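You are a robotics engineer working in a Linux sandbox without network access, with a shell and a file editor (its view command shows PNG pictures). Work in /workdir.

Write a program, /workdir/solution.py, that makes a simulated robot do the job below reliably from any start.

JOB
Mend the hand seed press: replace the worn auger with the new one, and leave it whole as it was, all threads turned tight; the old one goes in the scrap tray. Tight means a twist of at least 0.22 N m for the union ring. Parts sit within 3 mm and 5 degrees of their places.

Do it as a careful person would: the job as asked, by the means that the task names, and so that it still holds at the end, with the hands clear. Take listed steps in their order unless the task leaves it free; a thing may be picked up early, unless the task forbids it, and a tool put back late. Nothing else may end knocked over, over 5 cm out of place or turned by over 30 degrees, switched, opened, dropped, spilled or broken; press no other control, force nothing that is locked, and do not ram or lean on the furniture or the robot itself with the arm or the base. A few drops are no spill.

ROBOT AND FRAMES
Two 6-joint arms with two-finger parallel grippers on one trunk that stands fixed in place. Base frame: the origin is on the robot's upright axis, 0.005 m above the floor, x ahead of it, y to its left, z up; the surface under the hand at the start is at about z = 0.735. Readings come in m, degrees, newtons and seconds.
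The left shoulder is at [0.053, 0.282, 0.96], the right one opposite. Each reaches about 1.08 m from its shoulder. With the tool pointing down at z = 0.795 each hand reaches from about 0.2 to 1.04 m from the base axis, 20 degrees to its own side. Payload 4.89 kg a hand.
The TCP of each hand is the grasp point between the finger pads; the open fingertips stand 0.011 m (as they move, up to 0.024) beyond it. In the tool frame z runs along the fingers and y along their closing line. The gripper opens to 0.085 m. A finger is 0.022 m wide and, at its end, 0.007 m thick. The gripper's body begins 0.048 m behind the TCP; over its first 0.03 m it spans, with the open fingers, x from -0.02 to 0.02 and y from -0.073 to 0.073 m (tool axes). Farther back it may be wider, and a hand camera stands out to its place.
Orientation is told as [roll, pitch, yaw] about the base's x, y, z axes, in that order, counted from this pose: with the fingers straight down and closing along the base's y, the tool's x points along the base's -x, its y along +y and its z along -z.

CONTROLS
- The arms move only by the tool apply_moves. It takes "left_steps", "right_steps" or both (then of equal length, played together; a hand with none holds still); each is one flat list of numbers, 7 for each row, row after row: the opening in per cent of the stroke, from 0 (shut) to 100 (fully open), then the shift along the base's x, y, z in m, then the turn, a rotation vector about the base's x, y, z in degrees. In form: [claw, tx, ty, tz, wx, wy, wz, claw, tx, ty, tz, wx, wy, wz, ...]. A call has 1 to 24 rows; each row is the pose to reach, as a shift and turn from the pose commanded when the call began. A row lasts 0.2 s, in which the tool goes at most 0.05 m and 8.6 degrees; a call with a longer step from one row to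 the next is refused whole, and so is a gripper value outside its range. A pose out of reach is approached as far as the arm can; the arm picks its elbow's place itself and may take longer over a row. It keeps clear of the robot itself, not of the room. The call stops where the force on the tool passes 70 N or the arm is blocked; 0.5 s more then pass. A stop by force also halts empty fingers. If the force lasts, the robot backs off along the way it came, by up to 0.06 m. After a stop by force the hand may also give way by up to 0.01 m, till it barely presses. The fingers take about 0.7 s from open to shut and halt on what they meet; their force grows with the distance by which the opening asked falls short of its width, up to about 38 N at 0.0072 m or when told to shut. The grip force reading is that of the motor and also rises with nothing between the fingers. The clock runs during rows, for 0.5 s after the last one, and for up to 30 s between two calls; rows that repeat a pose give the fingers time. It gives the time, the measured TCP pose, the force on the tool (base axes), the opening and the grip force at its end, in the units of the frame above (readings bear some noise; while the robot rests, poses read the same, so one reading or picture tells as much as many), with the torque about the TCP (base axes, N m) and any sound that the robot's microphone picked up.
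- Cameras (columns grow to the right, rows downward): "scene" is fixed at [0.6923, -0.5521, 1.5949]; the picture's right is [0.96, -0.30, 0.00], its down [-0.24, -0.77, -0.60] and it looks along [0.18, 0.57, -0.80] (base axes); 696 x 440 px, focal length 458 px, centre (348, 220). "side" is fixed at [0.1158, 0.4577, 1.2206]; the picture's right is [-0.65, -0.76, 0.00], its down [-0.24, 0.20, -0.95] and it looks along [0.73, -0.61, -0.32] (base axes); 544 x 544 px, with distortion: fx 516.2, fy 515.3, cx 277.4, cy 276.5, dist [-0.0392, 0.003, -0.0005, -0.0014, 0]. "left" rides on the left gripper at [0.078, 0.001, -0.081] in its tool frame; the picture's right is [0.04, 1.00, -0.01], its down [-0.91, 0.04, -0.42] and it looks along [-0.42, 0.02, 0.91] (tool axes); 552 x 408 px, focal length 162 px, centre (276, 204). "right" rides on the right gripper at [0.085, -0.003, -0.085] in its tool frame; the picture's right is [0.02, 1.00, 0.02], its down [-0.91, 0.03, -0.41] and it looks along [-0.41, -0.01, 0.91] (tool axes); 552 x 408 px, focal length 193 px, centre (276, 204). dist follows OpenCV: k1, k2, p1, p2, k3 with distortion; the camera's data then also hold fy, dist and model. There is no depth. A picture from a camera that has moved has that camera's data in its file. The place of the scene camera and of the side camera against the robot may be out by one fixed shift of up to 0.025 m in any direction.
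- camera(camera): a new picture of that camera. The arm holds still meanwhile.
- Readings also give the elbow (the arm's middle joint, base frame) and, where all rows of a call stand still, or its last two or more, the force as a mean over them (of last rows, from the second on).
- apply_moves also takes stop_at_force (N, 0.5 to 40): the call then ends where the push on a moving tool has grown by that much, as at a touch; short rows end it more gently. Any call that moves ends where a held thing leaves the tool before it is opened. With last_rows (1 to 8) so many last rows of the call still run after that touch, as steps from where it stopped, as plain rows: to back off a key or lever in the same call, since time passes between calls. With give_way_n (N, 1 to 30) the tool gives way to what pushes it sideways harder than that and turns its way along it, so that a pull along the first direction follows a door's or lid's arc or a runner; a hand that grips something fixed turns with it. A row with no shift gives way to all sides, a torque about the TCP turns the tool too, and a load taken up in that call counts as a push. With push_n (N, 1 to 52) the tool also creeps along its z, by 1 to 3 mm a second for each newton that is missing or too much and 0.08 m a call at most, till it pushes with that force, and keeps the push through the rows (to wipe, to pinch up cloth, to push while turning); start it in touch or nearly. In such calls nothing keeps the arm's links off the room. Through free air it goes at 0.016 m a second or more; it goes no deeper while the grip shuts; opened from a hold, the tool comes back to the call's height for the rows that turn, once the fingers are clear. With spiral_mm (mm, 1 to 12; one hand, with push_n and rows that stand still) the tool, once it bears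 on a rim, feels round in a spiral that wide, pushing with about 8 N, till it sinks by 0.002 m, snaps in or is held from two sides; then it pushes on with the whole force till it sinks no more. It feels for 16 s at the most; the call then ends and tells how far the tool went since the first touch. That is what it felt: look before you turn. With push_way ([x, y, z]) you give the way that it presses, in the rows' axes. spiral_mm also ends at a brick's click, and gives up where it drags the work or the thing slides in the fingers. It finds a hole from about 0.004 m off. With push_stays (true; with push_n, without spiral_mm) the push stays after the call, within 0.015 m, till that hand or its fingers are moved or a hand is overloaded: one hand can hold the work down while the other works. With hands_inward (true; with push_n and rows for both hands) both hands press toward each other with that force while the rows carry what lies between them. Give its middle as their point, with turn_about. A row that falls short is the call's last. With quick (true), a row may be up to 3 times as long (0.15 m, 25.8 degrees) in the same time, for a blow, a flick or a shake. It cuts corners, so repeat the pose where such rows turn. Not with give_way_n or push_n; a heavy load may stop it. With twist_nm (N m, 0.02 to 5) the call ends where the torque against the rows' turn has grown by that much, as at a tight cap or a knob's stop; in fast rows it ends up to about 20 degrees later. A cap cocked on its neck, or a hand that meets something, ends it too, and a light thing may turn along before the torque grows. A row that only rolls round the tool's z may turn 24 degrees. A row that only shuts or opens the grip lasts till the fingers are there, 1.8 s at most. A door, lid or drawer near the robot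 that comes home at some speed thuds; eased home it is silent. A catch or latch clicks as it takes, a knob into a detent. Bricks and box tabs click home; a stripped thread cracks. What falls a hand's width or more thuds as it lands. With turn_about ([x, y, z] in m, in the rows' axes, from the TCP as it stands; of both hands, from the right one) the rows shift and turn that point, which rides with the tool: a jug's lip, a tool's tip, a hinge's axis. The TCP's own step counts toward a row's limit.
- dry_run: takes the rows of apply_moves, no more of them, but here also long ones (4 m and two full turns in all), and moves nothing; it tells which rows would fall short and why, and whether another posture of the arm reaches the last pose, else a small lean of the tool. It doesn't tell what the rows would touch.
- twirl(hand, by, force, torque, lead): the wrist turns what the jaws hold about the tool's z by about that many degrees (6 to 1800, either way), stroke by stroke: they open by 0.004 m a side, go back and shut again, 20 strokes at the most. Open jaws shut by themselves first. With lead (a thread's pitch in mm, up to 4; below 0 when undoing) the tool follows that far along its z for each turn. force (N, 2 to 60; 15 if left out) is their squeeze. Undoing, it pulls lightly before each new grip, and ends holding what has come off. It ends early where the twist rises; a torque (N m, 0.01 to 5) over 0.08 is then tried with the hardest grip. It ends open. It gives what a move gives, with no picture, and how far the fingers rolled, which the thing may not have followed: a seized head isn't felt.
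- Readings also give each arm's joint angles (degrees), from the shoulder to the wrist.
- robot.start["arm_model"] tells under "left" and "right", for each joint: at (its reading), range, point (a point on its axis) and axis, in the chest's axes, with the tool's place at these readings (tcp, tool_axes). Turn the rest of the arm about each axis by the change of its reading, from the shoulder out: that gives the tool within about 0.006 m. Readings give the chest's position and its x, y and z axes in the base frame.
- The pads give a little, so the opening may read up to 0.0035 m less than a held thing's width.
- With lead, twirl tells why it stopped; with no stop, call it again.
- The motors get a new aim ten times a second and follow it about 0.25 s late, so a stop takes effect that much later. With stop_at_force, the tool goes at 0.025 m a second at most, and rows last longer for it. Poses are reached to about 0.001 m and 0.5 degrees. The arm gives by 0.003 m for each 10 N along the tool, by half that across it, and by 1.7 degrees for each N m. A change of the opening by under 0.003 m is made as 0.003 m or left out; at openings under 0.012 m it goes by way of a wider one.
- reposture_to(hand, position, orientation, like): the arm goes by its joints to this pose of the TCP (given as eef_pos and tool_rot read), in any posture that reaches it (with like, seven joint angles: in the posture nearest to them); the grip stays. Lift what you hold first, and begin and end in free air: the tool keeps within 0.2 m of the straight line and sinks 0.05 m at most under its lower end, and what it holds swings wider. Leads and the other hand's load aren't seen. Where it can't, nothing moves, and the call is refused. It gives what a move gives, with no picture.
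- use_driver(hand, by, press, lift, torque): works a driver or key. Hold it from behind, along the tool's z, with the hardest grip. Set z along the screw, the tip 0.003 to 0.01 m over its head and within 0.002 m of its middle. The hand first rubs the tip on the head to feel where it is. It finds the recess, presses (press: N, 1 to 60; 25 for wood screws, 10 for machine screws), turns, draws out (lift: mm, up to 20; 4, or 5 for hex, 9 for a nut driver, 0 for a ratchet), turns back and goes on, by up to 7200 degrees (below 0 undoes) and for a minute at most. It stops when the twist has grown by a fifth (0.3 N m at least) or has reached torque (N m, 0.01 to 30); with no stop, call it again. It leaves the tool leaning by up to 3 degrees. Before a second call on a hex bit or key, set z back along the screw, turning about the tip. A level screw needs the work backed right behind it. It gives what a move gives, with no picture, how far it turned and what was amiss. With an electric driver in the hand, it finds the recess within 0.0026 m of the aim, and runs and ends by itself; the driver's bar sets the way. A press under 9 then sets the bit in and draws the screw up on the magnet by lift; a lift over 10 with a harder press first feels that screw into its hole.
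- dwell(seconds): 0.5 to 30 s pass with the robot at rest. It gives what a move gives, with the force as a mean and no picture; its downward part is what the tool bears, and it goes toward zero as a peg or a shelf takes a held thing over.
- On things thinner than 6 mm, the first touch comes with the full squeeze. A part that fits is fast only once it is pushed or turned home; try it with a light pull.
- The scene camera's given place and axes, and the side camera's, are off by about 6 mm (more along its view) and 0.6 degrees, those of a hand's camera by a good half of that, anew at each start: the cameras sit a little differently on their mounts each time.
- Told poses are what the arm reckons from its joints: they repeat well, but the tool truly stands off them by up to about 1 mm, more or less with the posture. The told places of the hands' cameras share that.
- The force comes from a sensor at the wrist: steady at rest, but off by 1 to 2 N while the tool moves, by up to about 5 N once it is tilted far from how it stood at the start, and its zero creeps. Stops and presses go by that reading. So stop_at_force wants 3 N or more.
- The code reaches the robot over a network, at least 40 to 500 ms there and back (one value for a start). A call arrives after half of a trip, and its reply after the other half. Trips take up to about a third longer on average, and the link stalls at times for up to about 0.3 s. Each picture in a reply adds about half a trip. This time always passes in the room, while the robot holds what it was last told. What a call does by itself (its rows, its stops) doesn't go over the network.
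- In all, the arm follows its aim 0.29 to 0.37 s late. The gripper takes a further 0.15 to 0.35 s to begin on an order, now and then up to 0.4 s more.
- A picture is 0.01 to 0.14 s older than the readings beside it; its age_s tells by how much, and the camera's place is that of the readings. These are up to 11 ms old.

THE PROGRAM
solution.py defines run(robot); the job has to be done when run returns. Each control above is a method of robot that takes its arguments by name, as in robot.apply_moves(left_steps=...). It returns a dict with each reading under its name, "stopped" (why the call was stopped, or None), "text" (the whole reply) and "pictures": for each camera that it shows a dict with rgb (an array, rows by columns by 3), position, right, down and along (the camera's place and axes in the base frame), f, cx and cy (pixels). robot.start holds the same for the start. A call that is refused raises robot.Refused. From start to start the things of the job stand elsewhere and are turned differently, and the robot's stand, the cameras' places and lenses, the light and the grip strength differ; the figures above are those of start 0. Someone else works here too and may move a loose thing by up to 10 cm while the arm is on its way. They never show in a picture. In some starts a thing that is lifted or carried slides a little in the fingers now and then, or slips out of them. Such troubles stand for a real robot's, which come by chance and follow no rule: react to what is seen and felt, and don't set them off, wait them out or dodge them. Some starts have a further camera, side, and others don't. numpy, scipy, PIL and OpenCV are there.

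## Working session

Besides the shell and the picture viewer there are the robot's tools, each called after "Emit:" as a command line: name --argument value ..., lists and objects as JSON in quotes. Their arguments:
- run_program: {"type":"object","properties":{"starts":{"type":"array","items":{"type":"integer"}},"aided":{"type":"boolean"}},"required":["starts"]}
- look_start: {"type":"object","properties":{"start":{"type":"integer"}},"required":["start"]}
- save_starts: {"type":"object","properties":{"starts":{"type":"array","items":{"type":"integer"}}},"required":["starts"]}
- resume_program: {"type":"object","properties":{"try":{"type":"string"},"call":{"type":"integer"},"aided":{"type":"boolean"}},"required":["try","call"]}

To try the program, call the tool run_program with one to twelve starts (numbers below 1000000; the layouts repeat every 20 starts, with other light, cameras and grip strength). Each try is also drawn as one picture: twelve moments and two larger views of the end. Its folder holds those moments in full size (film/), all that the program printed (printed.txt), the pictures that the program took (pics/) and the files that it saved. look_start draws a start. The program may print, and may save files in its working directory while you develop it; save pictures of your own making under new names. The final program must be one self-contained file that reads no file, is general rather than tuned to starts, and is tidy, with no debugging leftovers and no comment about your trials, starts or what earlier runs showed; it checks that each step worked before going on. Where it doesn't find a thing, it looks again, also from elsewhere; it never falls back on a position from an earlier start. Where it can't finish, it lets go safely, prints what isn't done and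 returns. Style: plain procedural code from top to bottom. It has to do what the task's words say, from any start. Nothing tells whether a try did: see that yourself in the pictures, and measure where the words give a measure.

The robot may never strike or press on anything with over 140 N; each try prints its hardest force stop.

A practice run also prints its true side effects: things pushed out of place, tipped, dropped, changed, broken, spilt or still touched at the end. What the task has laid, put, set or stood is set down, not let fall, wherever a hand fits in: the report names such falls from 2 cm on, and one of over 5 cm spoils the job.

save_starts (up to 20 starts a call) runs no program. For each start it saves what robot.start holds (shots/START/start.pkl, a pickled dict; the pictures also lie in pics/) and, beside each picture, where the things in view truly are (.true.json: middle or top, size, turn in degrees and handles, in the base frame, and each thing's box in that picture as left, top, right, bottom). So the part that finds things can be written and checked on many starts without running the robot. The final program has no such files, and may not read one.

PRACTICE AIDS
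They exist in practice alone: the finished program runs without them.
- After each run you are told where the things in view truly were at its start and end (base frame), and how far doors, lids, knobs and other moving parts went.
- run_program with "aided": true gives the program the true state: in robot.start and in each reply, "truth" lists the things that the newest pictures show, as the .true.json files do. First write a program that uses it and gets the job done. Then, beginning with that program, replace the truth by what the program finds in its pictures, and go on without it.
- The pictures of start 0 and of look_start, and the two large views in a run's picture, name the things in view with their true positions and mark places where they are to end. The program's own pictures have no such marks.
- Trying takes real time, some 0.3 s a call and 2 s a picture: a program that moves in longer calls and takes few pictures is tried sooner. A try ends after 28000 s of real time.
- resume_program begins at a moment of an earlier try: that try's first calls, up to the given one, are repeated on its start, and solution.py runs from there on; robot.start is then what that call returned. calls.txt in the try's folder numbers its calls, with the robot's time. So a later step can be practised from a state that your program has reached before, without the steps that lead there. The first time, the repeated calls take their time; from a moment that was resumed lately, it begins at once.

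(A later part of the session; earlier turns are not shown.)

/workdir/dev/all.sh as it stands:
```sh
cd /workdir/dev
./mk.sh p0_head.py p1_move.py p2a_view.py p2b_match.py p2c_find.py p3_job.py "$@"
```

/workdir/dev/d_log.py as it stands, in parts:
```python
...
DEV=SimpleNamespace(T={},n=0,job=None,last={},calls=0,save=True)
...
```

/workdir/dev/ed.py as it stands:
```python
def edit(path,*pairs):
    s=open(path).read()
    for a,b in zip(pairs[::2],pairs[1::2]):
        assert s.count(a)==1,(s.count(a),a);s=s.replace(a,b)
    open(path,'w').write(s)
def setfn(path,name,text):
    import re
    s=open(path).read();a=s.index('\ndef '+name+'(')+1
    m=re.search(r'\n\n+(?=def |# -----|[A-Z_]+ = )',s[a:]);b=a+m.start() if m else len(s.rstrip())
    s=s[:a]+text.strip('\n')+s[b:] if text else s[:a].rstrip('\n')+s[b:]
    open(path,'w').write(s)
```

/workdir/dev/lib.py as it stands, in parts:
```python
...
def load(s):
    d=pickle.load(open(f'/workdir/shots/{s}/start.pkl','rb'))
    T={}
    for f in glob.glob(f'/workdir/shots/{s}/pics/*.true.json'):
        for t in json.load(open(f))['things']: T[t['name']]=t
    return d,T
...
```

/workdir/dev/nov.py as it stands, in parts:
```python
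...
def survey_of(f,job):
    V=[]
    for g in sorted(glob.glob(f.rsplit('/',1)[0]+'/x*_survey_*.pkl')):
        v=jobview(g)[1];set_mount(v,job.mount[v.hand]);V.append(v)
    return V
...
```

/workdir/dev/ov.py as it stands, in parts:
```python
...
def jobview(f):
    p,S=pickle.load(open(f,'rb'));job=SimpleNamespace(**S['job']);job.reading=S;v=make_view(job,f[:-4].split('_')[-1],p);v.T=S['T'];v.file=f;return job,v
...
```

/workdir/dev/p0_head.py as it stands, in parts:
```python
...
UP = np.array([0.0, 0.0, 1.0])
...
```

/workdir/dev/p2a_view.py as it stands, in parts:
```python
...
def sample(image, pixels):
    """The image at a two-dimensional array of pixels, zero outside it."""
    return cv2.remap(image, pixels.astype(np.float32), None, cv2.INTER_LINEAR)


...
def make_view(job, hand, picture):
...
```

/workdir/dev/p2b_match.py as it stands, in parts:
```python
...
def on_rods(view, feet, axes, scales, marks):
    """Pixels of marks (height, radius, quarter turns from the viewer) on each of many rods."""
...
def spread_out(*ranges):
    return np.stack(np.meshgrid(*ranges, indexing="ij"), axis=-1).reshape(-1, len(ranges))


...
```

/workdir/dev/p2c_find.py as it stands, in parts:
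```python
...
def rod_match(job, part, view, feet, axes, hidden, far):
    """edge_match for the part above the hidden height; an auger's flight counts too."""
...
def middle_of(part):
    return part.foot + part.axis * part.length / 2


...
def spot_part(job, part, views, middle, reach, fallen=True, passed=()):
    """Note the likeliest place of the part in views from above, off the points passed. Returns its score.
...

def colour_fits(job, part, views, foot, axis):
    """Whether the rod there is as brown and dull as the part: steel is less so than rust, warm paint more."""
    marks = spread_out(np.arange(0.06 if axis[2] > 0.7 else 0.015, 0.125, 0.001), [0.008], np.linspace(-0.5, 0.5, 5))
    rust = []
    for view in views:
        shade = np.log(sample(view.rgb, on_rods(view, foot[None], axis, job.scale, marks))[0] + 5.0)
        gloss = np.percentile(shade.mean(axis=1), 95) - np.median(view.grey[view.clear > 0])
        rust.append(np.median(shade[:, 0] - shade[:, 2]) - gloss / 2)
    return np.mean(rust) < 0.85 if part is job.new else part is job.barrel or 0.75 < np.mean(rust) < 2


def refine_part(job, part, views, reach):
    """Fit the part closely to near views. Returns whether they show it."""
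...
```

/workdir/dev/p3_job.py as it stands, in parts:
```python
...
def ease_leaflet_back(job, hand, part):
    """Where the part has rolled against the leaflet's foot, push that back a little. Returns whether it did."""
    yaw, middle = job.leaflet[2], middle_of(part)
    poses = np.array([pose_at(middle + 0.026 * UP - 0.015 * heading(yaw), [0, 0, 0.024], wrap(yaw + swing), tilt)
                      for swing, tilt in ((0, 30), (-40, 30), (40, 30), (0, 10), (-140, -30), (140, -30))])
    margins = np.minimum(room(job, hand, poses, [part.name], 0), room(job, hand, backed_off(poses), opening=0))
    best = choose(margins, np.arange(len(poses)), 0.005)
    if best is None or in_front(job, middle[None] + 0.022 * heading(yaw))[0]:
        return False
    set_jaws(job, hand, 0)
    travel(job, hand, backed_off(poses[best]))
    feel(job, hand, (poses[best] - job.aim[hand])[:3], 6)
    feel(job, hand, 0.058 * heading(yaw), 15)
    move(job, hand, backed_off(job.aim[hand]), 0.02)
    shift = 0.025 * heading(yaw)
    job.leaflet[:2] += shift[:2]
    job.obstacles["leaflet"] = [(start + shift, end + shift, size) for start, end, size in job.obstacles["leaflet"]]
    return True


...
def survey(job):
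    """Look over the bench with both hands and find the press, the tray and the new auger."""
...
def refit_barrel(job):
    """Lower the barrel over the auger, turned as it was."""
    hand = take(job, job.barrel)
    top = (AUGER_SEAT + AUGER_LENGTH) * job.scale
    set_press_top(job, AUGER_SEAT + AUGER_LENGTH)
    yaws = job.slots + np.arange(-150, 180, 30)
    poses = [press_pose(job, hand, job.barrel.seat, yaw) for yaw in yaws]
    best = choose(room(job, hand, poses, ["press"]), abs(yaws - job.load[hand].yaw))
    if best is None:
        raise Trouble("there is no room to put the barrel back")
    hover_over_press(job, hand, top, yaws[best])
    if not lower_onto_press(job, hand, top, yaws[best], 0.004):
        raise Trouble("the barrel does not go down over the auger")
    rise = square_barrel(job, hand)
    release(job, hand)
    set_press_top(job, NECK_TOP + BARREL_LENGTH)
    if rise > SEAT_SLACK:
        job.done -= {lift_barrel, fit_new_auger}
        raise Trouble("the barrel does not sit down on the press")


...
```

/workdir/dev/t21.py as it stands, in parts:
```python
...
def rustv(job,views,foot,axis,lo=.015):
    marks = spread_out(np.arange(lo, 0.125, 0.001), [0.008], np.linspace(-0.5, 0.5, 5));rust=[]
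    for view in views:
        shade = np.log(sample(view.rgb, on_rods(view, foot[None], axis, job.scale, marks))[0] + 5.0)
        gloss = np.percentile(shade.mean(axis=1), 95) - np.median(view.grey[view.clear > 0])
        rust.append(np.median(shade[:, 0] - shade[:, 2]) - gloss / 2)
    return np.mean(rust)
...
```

```bash
cd /workdir/dev; cat > /tmp/e.py <<'E'
import sys;sys.path.insert(0,'/workdir/dev')
from ed import *
F='p2c_find.py';J='p3_job.py'
setfn(F,'colour_fits','''
def colour_fits(job, part, views, foot, axis):
    """Whether the rod there has the part's colour: the worn auger is brown and dull, and none is yellow."""
    marks = spread_out(np.arange(0.06 if axis[2] > 0.7 else 0.015, 0.125, 0.001), [0.008], np.linspace(-0.5, 0.5, 5))
    rust, yellow = [], []
    for view in views:
        shade = np.log(sample(view.rgb, on_rods(view, foot[None], axis, job.scale, marks))[0] + 5.0)
        gloss = np.percentile(shade.mean(axis=1), 95) - np.median(view.grey[view.clear > 0])
        rust.append(np.median(shade @ [1, 0, -1]) - gloss / 2)
        yellow.append(np.median(shade @ [-1, 2, -1]))
    return np.mean(yellow) < 0.55 and (np.mean(rust) > 0.75 if part is job.worn else np.mean(rust) < 0.85)
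''')
edit(J,'yaws[best], 0.004)','yaws[best], 0.007)')
E
python /tmp/e.py; cat > mkres.py <<'E'
# mkres.py run_start xfile done_steps : overlay that restores the job of a saved picture
import sys,glob,pickle
run,n,done=sys.argv[1],int(sys.argv[2]),sys.argv[3]
f=glob.glob(f'/workdir/runs/{run}/x{n:03d}_*')[0];S=pickle.load(open(f,'rb'))[1]
print('resume at call',S['call'])
open('d_res.py','w').write(f'''
import glob
def real_new_job(robot):
    S=pickle.load(open({f!r},'rb'))[1];DEV.T.update(S['T'])
    job=SimpleNamespace(**S['job']);job.robot=robot;job.survey=[];job.done={{{done}}}
    for g in sorted(glob.glob('/workdir/runs/{run}/x*_survey_*.pkl')):
        p,job.reading=pickle.load(open(g,'rb'));job.survey.append(make_view(job,g[:-4].split('_')[-1],p))
    job.reading={{**S,**robot.start}};return job
''')
E
ls ../runs/022_start1 | sed -n 28,42p | tr '\n' ' '; python mkres.py 022_start1 29 survey,undo_ring,lift_barrel,remove_worn_auger; sh all.sh d_log.py d_err.py d_res.py; cat > t26.py <<'E'
from t21 import *
fs=sorted(glob.glob('/workdir/runs/023_start10/x*look_over*'))
for k in (3,6):
    job,v=jobview(fs[k+2]);p=job.barrel;V=[jobview(f)[1] for f in fs[k:k+3]]
    print(rustv(job,V,p.foot,p.axis),colour_fits(job,p,V,p.foot,p.axis))
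E
python t26.py
```

```text
x021_remove_worn_auger_left.pkl x022_look_round_left.pkl x023_look_round_left.pkl x024_look_round_left.pkl x025_grip_left.pkl x026_take_left.pkl x027_look_round_left.pkl x028_look_round_left.pkl x029_look_round_left.pkl x030_look_over_left.pkl x031_look_over_left.pkl x032_look_over_left.pkl x033_look_over_left.pkl x034_look_over_left.pkl x035_look_over_left.pkl resume at call 175
1609 ../solution.py
0.11497795840314318 True
0.1638124629045515 True
```

Emit:
resume_program --try "022_start1" --call 175 --aided true

```text
start 1: the program ran to its end; ended at 953 s after 233 calls; force stops 0; side effects: none; picture: runs/026_start1/film.png
truly, at the start (base frame, m): new auger middle [0.792, 0.14, 0.82], turned -179.0 degrees; press barrel middle [0.669, 0.072, 0.867], turned -88.0 degrees; union ring middle [0.669, 0.072, 0.814], turned -88.0 degrees; scrap top [0.665, -0.125, 0.746], turned -63.0 degrees; scrap tray middle [0.665, -0.125, 0.76], turned -63.0 degrees
truly, at the end (base frame, m): new auger middle [0.669, 0.073, 0.826], turned 93.0 degrees; press barrel middle [0.668, 0.072, 0.867], turned -88.0 degrees; union ring middle [0.669, 0.072, 0.814], turned -67.0 degrees; worn auger middle [0.666, -0.125, 0.757], turned 26.0 degrees; scrap top [0.665, -0.125, 0.746], turned -63.0 degrees
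Trouble: the new auger lay against the leaflet
Trouble: the new auger needs another grip to be stood on the press
   INHAND CHANGED 609.1 new auger [13.9  0.2 28.8] tilt 3 yaw 84.0 tool [  0.6617   0.0879   0.9855 
The press is mended.
```

```bash
cd /workdir; grep -E "ease_leaflet|^[^0-9]|reach_round|set_down" runs/026_start1/log.txt | grep -v plan_grip | sed -e 's/  */ /g' -e 's/ M \[[^]]*\]//' | cut -c1-160 | head -42
```

```text
 INHAND first 417.8 press barrel [ 2.1 -0.6 0.6] tilt 1 yaw -105.0 tool [ 0.5689 -0.5274 1.002 0.2705 -0.1932 49.9004] gap 0.0317
# refine_part [0.16] new auger False [-59.8 146.2 65.9] tilt 0.5/90
# spot_part [0.58 0.81 0.63] new auger [3.8 3.3 5.2] tilt 90.5/90
# refine_part [0.42] new auger True [ 3.8 -0.6 5.3] tilt 89.8/90
# refine_part [0.44] new auger True [-6.2 -0.4 -1. ] tilt 90.3/90
25 464.9 l grip/ease_leaflet_back/set_jaws [0.8377, 0.0882, 0.9688] [-0.1, 0.0, -20.0] F [-0.4, -1.3, -0.1] g 0.0 18.5
26 467.2 l grip/ease_leaflet_back/travel [0.7797, -0.0073, 0.8679] [0.0, -29.9, 0.4] F [-1.6, -1.8, 1.6] g 0.0 18.5
27 472.9 l grip/ease_leaflet_back/feel [0.8157, -0.0078, 0.8066] [0.0, -29.9, 0.4] F [-1.7, -1.6, 1.7] g 0.0 18.2
28 474.7 l grip/ease_leaflet_back/feel [0.8196, -0.0077, 0.7988] [0.0, -29.9, 0.4] F [-2.1, -1.1, 1.2] g 0.0 18.3
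29 479.8 l grip/ease_leaflet_back/feel [0.8767, -0.008, 0.802] [0.0, -30.1, 0.4] F [-5.1, -1.7, 6.6] g 0.0 15.2
 MOVED 479.8 press leaflet [0.969, -0.023, 0.885] [0.98, -0.024, 0.885] -89.0 -90.0 0
30 481.7 l take/grip/ease_leaflet_back [0.8376, -0.0074, 0.8678] [0.0, -29.9, 0.4] F [-1.2, -1.6, 1.3] g 0.0 18.0
Trouble: the new auger lay against the leaflet
# spot_part [0.6 0.85 0.69] new auger [ 3.2 1.7 10.2] tilt 89.2/90
# refine_part [0.57] new auger True [ 7.4 -1. 0.9] tilt 90.2/90
47 520.4 l grip/reach_round_lying/set_jaws [0.8222, -0.0247, 0.8374] [25.1, 0.2, -88.5] F [-1.1, -0.9, 1.0] g 0.0374 0.1
48 525.7 l grip/reach_round_lying/feel [0.852, -0.023, 0.773] [25.1, 0.2, -88.5] F [-1.5, -0.9, 2.0] g 0.0374 0.1 stopped in row 22 (left hand): TOUCH t
49 527.1 l take/grip/reach_round_lying [0.8498, -0.0237, 0.776] [25.1, 0.2, -88.6] F [-1.4, -1.8, 0.8] g 0.0374 0.0
50 528.8 l grip/reach_round_lying/set_jaws [0.8502, -0.0227, 0.7757] [25.1, 0.2, -88.6] F [-1.5, -1.7, 0.5] g 0.0256 0.1
 MOVED 528.8 new auger [0.853, -0.007, 0.753] [0.863, -0.007, 0.753] -180.0 1.0 90
51 530.4 l grip/reach_round_lying/feel [0.8525, -0.0237, 0.7715] [25.1, 0.2, -88.6] F [-1.1, -0.9, 2.2] g 0.0256 0.1 stopped in row 4 (left hand): TOUCH th
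52 531.8 l take/grip/reach_round_lying [0.852, -0.0233, 0.7718] [25.1, 0.2, -88.6] F [-0.5, -0.9, 2.1] g 0.0259 0.2
# reach_round_lying [] True [ 0.082 89.9714 0.02 ]
 INHAND first 538.3 new auger [15.9 0.2 20.9] tilt 90 yaw 2.0 tool [ 0.8523 -0.0232 0.8618 -88.6937 25.0998 -0.2209] gap 0.0216
# check_hold [0.34] new auger hold [ 0.2 40. 14.2] err [ 0.7 -0.6 0.9] 90
Trouble: the new auger needs another grip to be stood on the press
59 555.0 l set_aside/set_down/feel [0.5088, 0.0573, 0.8331] [0.1, -0.2, -90.2] F [-0.8, -1.4, -1.8] g 0.0216 24.3
60 560.4 l set_aside/set_down/feel [0.5096, 0.0568, 0.7745] [0.1, 0.2, -90.2] F [-1.3, -1.3, -0.4] g 0.0216 24.9 stopped in row 23 (left hand): TOUCH t
61 562.1 l set_down/release/set_jaws [0.5092, 0.057, 0.7744] [0.1, 0.2, -90.2] F [-0.8, -1.7, 0.8] g 0.0346 0.1
62 564.5 l set_aside/set_down/release [0.5088, 0.0569, 0.8642] [0.1, 0.2, -90.2] F [-0.1, -1.5, -0.4] g 0.0346 0.1
# refine_part [0.71] new auger True [ 0.5 0.6 -0.6] tilt 90.0/90
71 583.0 l grip/reach_round_lying/set_jaws [0.5089, 0.0166, 0.8342] [0.1, 26.8, -90.0] F [-1.0, -0.2, 0.4] g 0.0385 0.1
72 588.6 l grip/reach_round_lying/feel [0.5098, 0.0513, 0.7675] [0.1, 26.8, -90.0] F [-0.8, -1.3, 2.2] g 0.0385 0.1 stopped in row 24 (left hand): TOUCH t
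73 589.9 l take/grip/reach_round_lying [0.5093, 0.05, 0.7705] [0.1, 26.8, -90.0] F [-0.9, -1.1, -0.1] g 0.0385 0.1
74 591.7 l grip/reach_round_lying/set_jaws [0.5094, 0.05, 0.7704] [0.1, 26.8, -90.0] F [-1.1, -1.1, -0.3] g 0.0263 0.1
75 593.1 l grip/reach_round_lying/feel [0.5098, 0.0508, 0.7684] [0.1, 26.8, -90.0] F [-1.1, -0.6, 0.9] g 0.0263 0.0 stopped in row 3 (left hand): TOUCH th
76 594.4 l take/grip/reach_round_lying [0.5098, 0.0508, 0.7684] [0.1, 26.8, -90.0] F [-1.2, -0.6, 0.7] g 0.0263 0.0
# reach_round_lying [] True [ 0.0816 63.1749 0.0179]
 INHAND first 600.9 new auger [13.8 0.3 24.4] tilt 90 yaw 0.0 tool [ 0.5097 0.0507 0.8586 -90.0449 0.0893 -26.7 ] gap 0.0216
# check_hold [0.33] new auger hold [-0.2 13.2 12.3] err [-0.5 0.4 -0.7] 90
# free_sweep [] left [-74. 36.]
 INHAND CHANGED 609.1 new auger [13.9 0.2 28.8] tilt 3 yaw 84.0 tool [ 0.6617 0.0879 0.9855 -61.922 0.0911 62.9001] gap 0.0216
```

View /workdir/runs/026_start1/film.png

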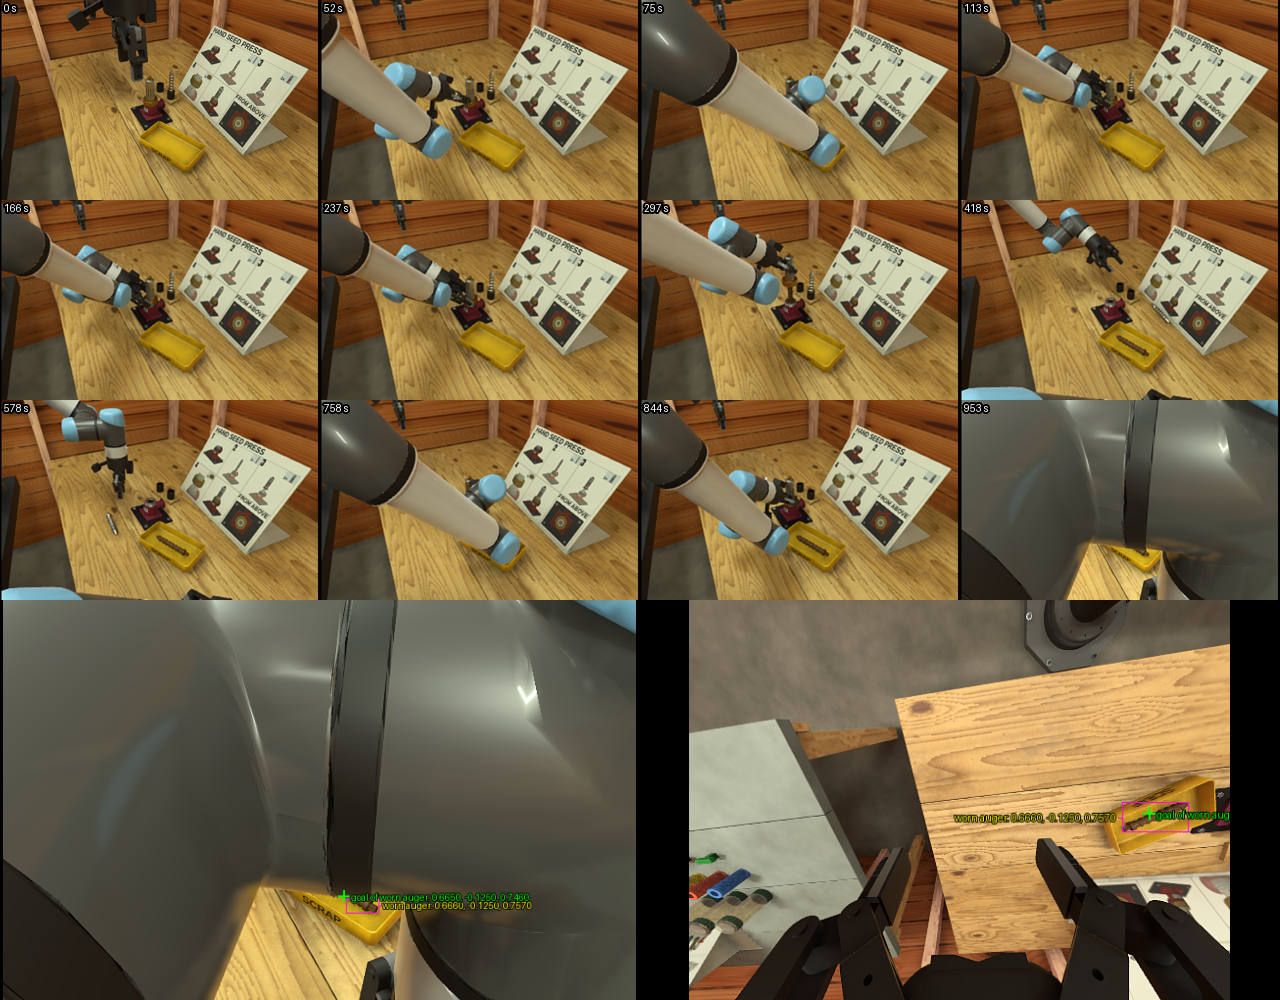

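```bash
cd /workdir/dev; sed -i 's/0.058 \* heading(yaw)/0.066 * heading(yaw)/; s/shift = 0.025 \* heading(yaw)/shift = 0.022 * heading(yaw)/' p3_job.py; sh all.sh d_log.py d_err.py; cat st.py
```

```text
1601 ../solution.py
import sys,glob,re,collections,numpy as np
D=collections.defaultdict(list)
for r in sys.argv[1:]:
  for f in sorted(glob.glob(f'/workdir/runs/{r}_*/log.txt')):
    n=collections.Counter();s=f.split('start')[1].split('/')[0]
    for l in open(f):
        if l[0]!='#':continue
        k=l.split()[1]+' '+''.join(re.findall('new auger|worn auger|barrel|False|FAILED',l));n[k]+=1
        v=[float(x) for x in re.findall(r'-?\d+\.?\d*(?:e-?\d+)?',l)]
        D[k+' #%d'%min(n[k],3),len(v)].append((s,v))
for (k,_),L in D.items():
    A=np.array([v for s,v in L]);print(k,'n=%d'%len(L),'|',' | '.join('%g(%s)..%g(%s)'%(c.min(),L[c.argmin()][0],c.max(),L[c.argmax()][0]) for c in A.T))
```

Emit:
run_program --starts '[110,111,112,113,114,115,116,117,118,119,120,121]' --aided true

```text
start 110: the program ran to its end; ended at 687 s after 269 calls; force stops 0; side effects: none; picture: runs/027_start110/film.png
truly, at the start (base frame, m): new auger middle [0.801, 0.142, 0.822], turned -33.0 degrees; press barrel middle [0.805, -0.044, 0.87], turned -95.0 degrees; union ring middle [0.805, -0.044, 0.817], turned -95.0 degrees; scrap top [0.755, -0.256, 0.748], turned -79.0 degrees; scrap tray middle [0.755, -0.256, 0.763], turned -79.0 degrees
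truly, at the end (base frame, m): new auger middle [0.805, -0.045, 0.828], turned -94.0 degrees; press barrel middle [0.805, -0.044, 0.87], turned -96.0 degrees; union ring middle [0.805, -0.044, 0.817], turned -63.0 degrees; worn auger middle [0.755, -0.257, 0.76], turned 11.0 degrees; scrap top [0.755, -0.256, 0.748], turned -79.0 degrees
The press is mended.

start 111: the program ran to its end; ended at 774 s after 316 calls; force stops 0; side effects: none; picture: runs/027_start111/film.png
truly, at the start (base frame, m): new auger middle [0.814, 0.251, 0.829], turned 173.0 degrees; press barrel middle [0.8, 0.102, 0.877], turned -90.0 degrees; union ring middle [0.8, 0.102, 0.823], turned -90.0 degrees; scrap top [0.845, -0.088, 0.753], turned -76.0 degrees; auger holder middle [0.813, 0.29, 0.773], turned -90.0 degrees; scrap tray middle [0.845, -0.088, 0.766], turned -76.0 degrees
truly, at the end (base frame, m): new auger middle [0.8, 0.102, 0.835], turned -180.0 degrees; press barrel middle [0.8, 0.103, 0.877], turned -90.0 degrees; union ring middle [0.8, 0.102, 0.823], turned -81.0 degrees; worn auger middle [0.841, -0.089, 0.764], turned 26.0 degrees; scrap top [0.845, -0.088, 0.753], turned -76.0 degrees; auger holder middle [0.813, 0.29, 0.773], turned -90.0 degrees
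The press is mended.

start 112: the program ran to its end; ended at 604 s after 273 calls; force stops 0; side effects: none; picture: runs/027_start112/film.png
truly, at the start (base frame, m): new auger middle [0.795, 0.296, 0.816], turned -75.0 degrees; press barrel middle [0.813, 0.125, 0.863], turned -86.0 degrees; union ring middle [0.813, 0.125, 0.81], turned -86.0 degrees; scrap top [0.715, -0.129, 0.742], turned -80.0 degrees; auger holder middle [0.792, 0.334, 0.761], turned -85.0 degrees; scrap tray middle [0.715, -0.129, 0.755], turned -80.0 degrees
truly, at the end (base frame, m): new auger middle [0.813, 0.124, 0.822], turned -86.0 degrees; press barrel middle [0.814, 0.124, 0.863], turned -87.0 degrees; union ring middle [0.813, 0.125, 0.81], turned -36.0 degrees; worn auger middle [0.71, -0.131, 0.753], turned 10.0 degrees; scrap top [0.715, -0.129, 0.742], turned -80.0 degrees; auger holder middle [0.792, 0.334, 0.761], turned -85.0 degrees
The press is mended.

start 113: the program ran to its end; ended at 625 s after 295 calls; force stops 0; side effects: none; picture: runs/027_start113/film.png
truly, at the start (base frame, m): new auger middle [0.76, 0.174, 0.82], turned 29.0 degrees; press barrel middle [0.705, -0.002, 0.866], turned -95.0 degrees; union ring middle [0.705, -0.002, 0.814], turned -95.0 degrees; scrap top [0.619, -0.191, 0.746], turned -89.0 degrees; scrap tray middle [0.619, -0.191, 0.759], turned -89.0 degrees; auger holder middle [0.748, 0.21, 0.766], turned -72.0 degrees
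truly, at the end (base frame, m): new auger middle [0.705, -0.002, 0.826], turned -5.0 degrees; press barrel middle [0.706, -0.002, 0.866], turned -95.0 degrees; union ring middle [0.705, -0.002, 0.814], turned -4.0 degrees; worn auger middle [0.619, -0.191, 0.757], turned 1.0 degrees; scrap top [0.619, -0.191, 0.746], turned -89.0 degrees; auger holder middle [0.749, 0.21, 0.766], turned -72.0 degrees
The press is mended.

start 114: the program ran to its end; ended at 819 s after 314 calls; force stops 0; side effects: none; picture: runs/027_start114/film.png
truly, at the start (base frame, m): new auger middle [0.763, 0.336, 0.808], turned 3.0 degrees; press barrel middle [0.804, 0.154, 0.852], turned -87.0 degrees; union ring middle [0.804, 0.154, 0.803], turned -87.0 degrees; scrap top [0.883, -0.08, 0.74], turned -127.0 degrees; auger holder middle [0.751, 0.369, 0.757], turned -70.0 degrees
truly, at the end (base frame, m): new auger middle [0.804, 0.154, 0.814], turned 3.0 degrees; press barrel middle [0.804, 0.154, 0.852], turned -90.0 degrees; union ring middle [0.804, 0.154, 0.803], turned 2.0 degrees; worn auger middle [0.888, -0.084, 0.75], turned 120.0 degrees; scrap top [0.884, -0.08, 0.74], turned -127.0 degrees; auger holder middle [0.751, 0.369, 0.757], turned -70.0 degrees
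The press is mended.

start 115: the program ran to its end; ended at 588 s after 282 calls; force stops 0; side effects: none; picture: runs/027_start115/film.png
truly, at the start (base frame, m): new auger middle [0.767, 0.364, 0.804], turned 47.0 degrees; press barrel middle [0.659, 0.175, 0.848], turned -83.0 degrees; union ring middle [0.659, 0.175, 0.799], turned -83.0 degrees; scrap top [0.573, -0.001, 0.736], turned -79.0 degrees; scrap tray middle [0.573, -0.001, 0.749], turned -79.0 degrees; auger holder middle [0.735, 0.38, 0.754], turned -26.0 degrees
truly, at the end (base frame, m): new auger middle [0.658, 0.175, 0.81], turned 7.0 degrees; press barrel middle [0.658, 0.175, 0.848], turned -83.0 degrees; union ring middle [0.659, 0.175, 0.799], turned -75.0 degrees; worn auger middle [0.575, 0.0, 0.746], turned -168.0 degrees; scrap top [0.573, -0.001, 0.736], turned -79.0 degrees; auger holder middle [0.735, 0.38, 0.754], turned -26.0 degrees
The press is mended.

start 116: the program ran to its end; ended at 569 s after 269 calls; force stops 0; side effects: none; picture: runs/027_start116/film.png
truly, at the start (base frame, m): new auger middle [0.954, 0.105, 0.822], turned 148.0 degrees; press barrel middle [0.832, 0.027, 0.872], turned -90.0 degrees; union ring middle [0.832, 0.027, 0.816], turned -90.0 degrees; scrap top [0.772, -0.216, 0.744], turned -53.0 degrees; scrap tray middle [0.772, -0.216, 0.758], turned -53.0 degrees
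truly, at the end (base frame, m): new auger middle [0.832, 0.026, 0.829], turned 90.0 degrees; press barrel middle [0.832, 0.027, 0.872], turned -89.0 degrees; union ring middle [0.832, 0.027, 0.816], turned -41.0 degrees; worn auger middle [0.769, -0.221, 0.756], turned 37.0 degrees; scrap top [0.772, -0.216, 0.744], turned -53.0 degrees
The press is mended.

start 117: the program ran to its end; ended at 565 s after 262 calls; force stops 0; side effects: none; picture: runs/027_start117/film.png
truly, at the start (base frame, m): new auger middle [0.719, 0.139, 0.817], turned 158.0 degrees; press barrel middle [0.689, -0.034, 0.867], turned -88.0 degrees; union ring middle [0.689, -0.034, 0.81], turned -88.0 degrees; scrap top [0.646, -0.321, 0.738], turned -85.0 degrees; auger holder middle [0.713, 0.18, 0.758], turned -83.0 degrees; scrap tray middle [0.646, -0.321, 0.752], turned -85.0 degrees
truly, at the end (base frame, m): new auger middle [0.689, -0.034, 0.823], turned 93.0 degrees; press barrel middle [0.689, -0.034, 0.867], turned -89.0 degrees; union ring middle [0.689, -0.034, 0.81], turned -21.0 degrees; worn auger middle [0.645, -0.322, 0.75], turned 5.0 degrees; scrap top [0.646, -0.321, 0.738], turned -85.0 degrees; scrap tray middle [0.646, -0.321, 0.752], turned -85.0 degrees; auger holder middle [0.713, 0.18, 0.758], turned -83.0 degrees
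The press is mended.

start 118: the program ran to its end; ended at 639 s after 288 calls; force stops 0; side effects: none; picture: runs/027_start118/film.png
truly, at the start (base frame, m): new auger middle [0.81, 0.336, 0.819], turned -99.0 degrees; press barrel middle [0.832, 0.14, 0.868], turned -89.0 degrees; union ring middle [0.832, 0.14, 0.814], turned -89.0 degrees; scrap top [0.721, -0.11, 0.744], turned -123.0 degrees; scrap tray middle [0.721, -0.11, 0.757], turned -123.0 degrees; auger holder middle [0.81, 0.355, 0.764], turned -44.0 degrees
truly, at the end (base frame, m): new auger middle [0.832, 0.139, 0.826], turned -89.0 degrees; press barrel middle [0.832, 0.14, 0.868], turned -89.0 degrees; union ring middle [0.832, 0.14, 0.814], turned -34.0 degrees; worn auger middle [0.723, -0.111, 0.755], turned -33.0 degrees; scrap top [0.721, -0.11, 0.744], turned -123.0 degrees; auger holder middle [0.81, 0.355, 0.764], turned -44.0 degrees
Trouble: the worn auger does not come to rest where it should
The press is mended.

start 119: the program ran to its end; ended at 618 s after 295 calls; force stops 0; side effects: none; picture: runs/027_start119/film.png
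truly, at the start (base frame, m): new auger middle [0.609, 0.115, 0.825], turned 39.0 degrees; press barrel middle [0.726, -0.008, 0.875], turned -91.0 degrees; union ring middle [0.726, -0.008, 0.819], turned -91.0 degrees; scrap top [0.62, -0.22, 0.745], turned -71.0 degrees; scrap tray middle [0.62, -0.22, 0.758], turned -71.0 degrees; auger holder middle [0.596, 0.154, 0.766], turned -72.0 degrees
truly, at the end (base frame, m): new auger middle [0.726, -0.009, 0.831], turned -1.0 degrees; press barrel middle [0.727, -0.009, 0.875], turned -91.0 degrees; union ring middle [0.726, -0.008, 0.819], turned 6.0 degrees; worn auger middle [0.625, -0.217, 0.757], turned 31.0 degrees; scrap top [0.62, -0.22, 0.745], turned -71.0 degrees; auger holder middle [0.596, 0.154, 0.766], turned -72.0 degrees
The press is mended.

start 120: the program ran to its end; ended at 620 s after 265 calls; force stops 0; side effects: none; picture: runs/027_start120/film.png
truly, at the start (base frame, m): new auger middle [0.795, 0.256, 0.818], turned -170.0 degrees; press barrel middle [0.774, 0.044, 0.869], turned -89.0 degrees; union ring middle [0.774, 0.044, 0.812], turned -89.0 degrees; scrap top [0.703, -0.181, 0.739], turned -119.0 degrees; auger holder middle [0.77, 0.288, 0.76], turned -53.0 degrees
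truly, at the end (base frame, m): new auger middle [0.775, 0.045, 0.825], turned -179.0 degrees; press barrel middle [0.774, 0.045, 0.869], turned -89.0 degrees; union ring middle [0.774, 0.044, 0.812], turned 4.0 degrees; worn auger middle [0.698, -0.179, 0.751], turned -29.0 degrees; scrap top [0.703, -0.181, 0.739], turned -119.0 degrees; auger holder middle [0.77, 0.288, 0.76], turned -53.0 degrees
The press is mended.

start 121: the program ran to its end; ended at 747 s after 325 calls; force stops 0; side effects: none; picture: runs/027_start121/film.png
truly, at the start (base frame, m): new auger middle [0.792, 0.14, 0.82], turned -179.0 degrees; press barrel middle [0.669, 0.072, 0.867], turned -88.0 degrees; union ring middle [0.669, 0.072, 0.814], turned -88.0 degrees; scrap top [0.665, -0.125, 0.746], turned -63.0 degrees; scrap tray middle [0.665, -0.125, 0.76], turned -63.0 degrees; auger holder middle [0.782, 0.176, 0.765], turned -75.0 degrees
truly, at the end (base frame, m): new auger middle [0.669, 0.072, 0.826], turned -178.0 degrees; press barrel middle [0.669, 0.073, 0.867], turned -88.0 degrees; union ring middle [0.669, 0.072, 0.814], turned -65.0 degrees; worn auger middle [0.667, -0.124, 0.757], turned 26.0 degrees; scrap top [0.665, -0.125, 0.746], turned -63.0 degrees
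The press is mended.
```

```bash
cd /workdir; grep -B5 -A3 "Trouble" runs/027_start118/log.txt | sed -e 's/  */ /g' | cut -c1-220; grep -h "CHANGED" runs/027_*/log.txt | cut -c1-150; python dev/st.py 027 | grep -v "plan_grip\|free_sweep\|find_leaflet" | sed -e 's/(1\([0-9][0-9]\))/(\1)/g' | cut -c1-250
```

```text
130 290.3 PIC 24 look_over left
# find_tray [0.54] True [0.2 0.6 0.2] 0.5
131 297.0 l remove_worn_auger/set_down/feel [0.7435, -0.0648, 0.9114] [0.0, -25.2, -30.6] F [0.2, 0.0, -1.6] M [0.05, 0.15, 0.05] g 0.0218 31.7
132 301.8 l remove_worn_auger/set_down/feel [0.7296, -0.094, 0.8248] [0.0, -25.0, -30.7] F [0.1, 0.5, 0.6] M [0.05, 0.22, 0.03] g 0.0218 31.3
133 303.1 l remove_worn_auger/set_down/feel [0.73, -0.094, 0.8243] [0.0, -24.8, -30.6] F [0.3, -0.3, -0.9] M [0.07, 0.17, 0.07] g 0.0218 31.5 stopped in row 3 (left hand): TOUCH th
Trouble: the worn auger does not come to rest where it should
134 308.6 l recover/withdraw/feel [0.7301, -0.0941, 0.9419] [0.0, -24.9, -30.6] F [0.5, 0.5, -2.0] M [-0.04, 0.16, -0.01] g 0.0218 31.8
135 312.0 l recover/withdraw/feel [0.7298, -0.0936, 1.0006] [0.0, -24.9, -30.6] F [0.2, 0.0, -1.8] M [0.06, 0.12, 0.02] g 0.0218 32.2
136 314.0 r recover/withdraw/feel [0.7317, -0.4604, 0.9996] [-0.3, -49.8, 0.2] F [1.9, 1.2, -7.1] M [-0.16, -0.05, -0.15] g 0.0329 31.8
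find_press  #1 n=12 | 0.51(17)..0.58(12) | -1.2(13)..0.2(12) | -1.3(10)..0.5(14) | -0.007(14)..0.007(10) | -0.8(14)..0.6(12)
find_tray  #1 n=12 | 0.56(15)..0.64(12) | -4.7(11)..1.6(14) | -1.1(10)..1.6(17) | -0.8(14)..0.6(12) | -0.4(13)..0.5(14)
spot_part new auger #1 n=12 | 0.36(19)..0.64(18) | -4.4(20)..2.5(15) | -8.1(19)..3.9(15) | -1.7(19)..-0.1(18) | 0(10)..0(10) | 0(10)..0(10)
read_slots  #1 n=12 | -0.8(10)..0.9(18) | -14.5(14)..14.8(19) | -2.5(14)..1.5(16) | 0(10)..0(10)
refine_part barrel #1 n=12 | 0.34(15)..0.45(19) | -0.8(14)..0.7(18) | -1.2(10)..0.8(14) | -0.6(14)..1.2(12) | 0(14)..0.4(17) | 0(10)..0(10)
refine_part barrel #2 n=12 | 0.34(15)..0.43(13) | -1.3(15)..1.3(18) | -1.2(10)..0.8(14) | -0.6(14)..1.2(12) | 0(21)..1.2(18) | 0(10)..0(10)
check_hold barrel #1 n=12 | 0.37(12)..0.54(13) | -1(21)..13.6(20) | -0.2(12)..0.1(13) | -0.7(19)..0.6(13) | -0.8(19)..1.7(17) | -1(18)..0.7(15) | -0.4(19)..1.4(17) | 0(10)..0(10)
refine_part worn auger #1 n=12 | 0.44(11)..0.54(14) | -1(10)..-0(17) | -1.1(12)..0.8(14) | -1(14)..0.9(17) | 0.2(13)..0.5(11) | 0(10)..0(10)
refine_part worn auger #2 n=12 | 0.44(15)..0.53(14) | -0.9(19)..0.4(12) | -0.7(13)..0.9(14) | -1(14)..0.9(17) | 0.1(14)..0.5(10) | 0(10)..0(10)
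check_hold worn auger #1 n=12 | 0.39(16)..0.53(10) | -0.4(20)..0.9(14) | -0.3(14)..0.3(18) | -0.4(10)..0.1(19) | -0.8(19)..0.5(13) | -0.6(10)..1.8(14) | -0.7(16)..1(17) | 0(10)..0(10)
check_hold worn auger #2 n=12 | 0.44(16)..0.56(15) | -0.4(20)..0.9(14) | -0.3(14)..0.3(18) | -0.4(10)..0.1(19) | -0.6(13)..1.1(21) | -0.9(21)..0.7(20) | -1.1(10)..1.4(14) | 90(10)..91(14)
find_tray  #2 n=12 | 0.39(11)..0.54(18) | -4.3(11)..2.4(14) | -0.7(13)..2.1(17) | -0.8(14)..0.6(12) | -1(13)..0.7(14)
refine_part new auger #1 n=12 | 0.29(13)..0.41(18) | -1.4(10)..0.9(17) | -1.8(20)..0.1(15) | -1.7(19)..-0.1(18) | 0.1(11)..0.5(20) | 0(10)..0(10)
refine_part new auger #2 n=12 | 0.3(13)..0.4(10) | -1.6(19)..1.3(17) | -1.1(21)..0.4(14) | -1.7(19)..-0.1(18) | 0.1(12)..1.3(20) | 0(10)..0(10)
check_hold new auger #1 n=12 | 0.32(10)..0.46(15) | -0.6(10)..23.1(13) | -0.3(21)..0.2(17) | -0.9(14)..0.7(17) | -1.3(13)..1.5(17) | -1(10)..1.4(14) | -1.6(19)..0.3(14) | 0(10)..1(14)
check_hold new auger #2 n=12 | 0.34(19)..0.4(12) | -0.6(10)..23.1(13) | -0.3(21)..0.2(17) | -0.9(14)..0.7(17) | -1.8(19)..0.9(17) | -0.4(10)..1(17) | -1.9(16)..0.3(14) | 0(10)..1(16)
lower_onto_press  #1 n=12 | -1.1(16)..10.2(20)
refine_part new auger #3 n=12 | 0.27(15)..0.42(21) | -2.5(10)..5.7(12) | -3.8(19)..-0.4(14) | -1.6(19)..2(10) | 0.1(10)..1(11) | 0(10)..0(10)
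check_hold barrel #2 n=12 | 0.39(17)..0.52(13) | -1(21)..13.6(20) | -0.2(12)..0.1(13) | -0.7(19)..0.6(13) | -0.7(11)..1.8(18) | -1(12)..0.8(15) | -0.9(20)..2.3(16) | 0(10)..1(15)
lower_onto_press  #2 n=12 | -1(20)..1.8(16)
read_slots  #2 n=12 | -0.9(10)..0.8(18) | -14.2(14)..14.6(19) | -0.5(11)..1.8(17) | -3(14)..1(16)
wind_up_ring  #1 n=12 | -13(21)..99(19)
ring_rise  #1 n=12 | 0.35(14)..0.49(20) | -1.8(17)..0.5(21)
read_slots  #3 n=12 | -0.7(10)..1.1(18) | -14.8(14)..13.5(11) | -2.7(17)..1.1(16) | -3(14)..1(16)
refine_part worn auger #3 n=12 | 0.75(15)..0.93(21) | -0.9(13)..1.2(17) | -1.4(19)..0.6(14) | -1.5(20)..0.4(15) | 89.9(18)..90.4(16) | 90(10)..90(10)
find_tray  #3 n=13 | 0.35(18)..0.55(17) | -1.1(18)..4.3(11) | -1.5(13)..2(18) | -0.8(14)..0.6(12) | -0.5(13)..0.8(18)
find_tray False #1 n=1 | 0.35(18)..0.35(18)
check_hold worn auger #3 n=1 | 0.53(18)..0.53(18) | -0.1(18)..-0.1(18) | 0.3(18)..0.3(18) | -0.2(18)..-0.2(18) | 0.7(18)..0.7(18) | -0.2(18)..-0.2(18) | -0.7(18)..-0.7(18) | 91(18)..91(18)
```

```bash
cd /workdir/dev; cat > t27.py <<'E'
from t21 import *
for k,run in enumerate(sorted(sum([glob.glob('/workdir/runs/'+p) for p in sys.argv[2:]],[]))):
    if k%2!=int(sys.argv[1]):continue
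    fs=sorted(glob.glob(run+'/x009*'))
    if not fs: continue
    job,v=jobview(fs[0]);V=survey_of(fs[0],job);c=np.array(v.T['new auger']['centre']);job.new.outline=AUGER_OUTLINE
    s=spot_part(job,job.new,V,job.press,.38,fallen=False);e=middle_of(job.new)-c
    per=[rod_match(job,job.new,w,job.new.foot[None],UP[None],-1,True)[:,0] for w in V]
    s2=spot_part(job,job.new,V,job.press,.38,fallen=False,passed=[c+[x,y,0] for x in(-.015,.015) for y in(-.015,.015)]+[c])
    print(run.split('/')[-1][3:],'%.2f %.2f'%(s,s2),(e[:2]*1000).round(),((middle_of(job.new)-c)[:2]*1000).round(),np.round([p[0] for p in per],1))
E
export OMP_NUM_THREADS=1; python t27.py 0 '027_*' '02[34]_*' > o0.txt 2>&1 & python t27.py 1 '027_*' '02[34]_*' > o1.txt 2>&1; wait; sort -k2 o0.txt o1.txt
```

```text
_start119 0.36 0.21 [-2. -8.] [  84. -146.] [0.1 0.3 0.4 0.5 0.  0.6 0.3 0.4]
_start2 0.43 0.19 [1. 1.] [281. -11.] [0.1 0.3 0.2 0.7 0.7 0.6 0.5 0.4]
_start116 0.43 0.21 [ 2. -3.] [-31.   3.] [ 0.4  0.5 -0.   0.4  0.4  0.4  0.6  0.4]
_start117 0.43 0.23 [ 0. -2.] [ -79. -242.] [0.3 0.5 0.3 0.5 0.6 0.4 0.4 0.5]
_start11 0.45 0.20 [-0. -3.] [ -41. -272.] [ 0.4  0.5  0.5  0.5 -0.   0.4  0.2  0.6]
_start11 0.45 0.20 [-6. -5.] [-63. -87.] [ 0.5  0.5  0.6  0.5 -0.   0.4  0.2  0.6]
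_start12 0.45 0.22 [6. 0.] [-19.  64.] [ 0.5  0.3  0.4  0.5  0.1  0.4 -0.   0.6]
_start8 0.51 0.23 [-1. -2.] [-57.  51.] [0.4 0.4 0.4 0.6 0.6 0.5 0.6 0.6]
_start113 0.51 0.23 [-4. -2.] [ -83. -148.] [0.4 0.4 0.4 0.5 0.6 0.5 0.6 0.6]
_start120 0.51 0.23 [-4. -6.] [-61.  59.] [0.5 0.5 0.6 0.5 0.3 0.5 0.3 0.6]
_start121 0.51 0.24 [-0. -3.] [-30.  69.] [0.4 0.4 0.6 0.6 0.6 0.4 0.6 0.5]
_start7 0.52 0.22 [ 1. -3.] [18. 46.] [0.2 0.4 0.4 0.7 0.6 0.6 0.7 0.6]
_start112 0.52 0.22 [ 2. -2.] [ 277. -424.] [ 0.6  0.5  0.6  0.5 -0.   0.4 -0.   0.6]
_start1 0.52 0.25 [-6. -5.] [-30.  68.] [0.5 0.5 0.5 0.6 0.5 0.4 0.6 0.5]
_start115 0.52 0.26 [3. 4.] [-147. -251.] [0.7 0.  0.7 0.4 0.  0.2 0.6 0.4]
_start111 0.53 0.20 [-1. -3.] [ 127. -319.] [0.6 0.6 0.6 0.5 0.1 0.5 0.1 0.7]
_start110 0.53 0.23 [-2. -4.] [37. 51.] [0.4 0.5 0.4 0.6 0.5 0.5 0.7 0.6]
_start13 0.54 0.23 [-0.  1.] [-34.  65.] [0.4 0.4 0.7 0.6 0.5 0.5 0.6 0.4]
_start10 0.56 0.24 [-3. -4.] [37. 52.] [0.5 0.6 0.5 0.6 0.6 0.5 0.6 0.6]
_start14 0.56 0.25 [-4. -6.] [-16. -35.] [0.5 0.3 0.7 0.5 0.  0.2 0.3 0.6]
_start9 0.57 0.20 [-3. -3.] [ -88. -219.] [0.5 0.6 0.6 0.3 0.4 0.5 0.6 0.7]
_start5 0.57 0.23 [-1. -1.] [ -8. -34.] [0.3 0.6 0.5 0.8 0.3 0.6 0.7 0.7]
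_start114 0.59 0.25 [-1. -1.] [-18. -35.] [0.4 0.7 0.6 0.6 0.  0.3 0.5 0.6]
_start118 0.64 0.23 [-2. -3.] [-29. -43.] [0.8 0.6 0.7 0.7 0.  0.3 0.  0.7]
```

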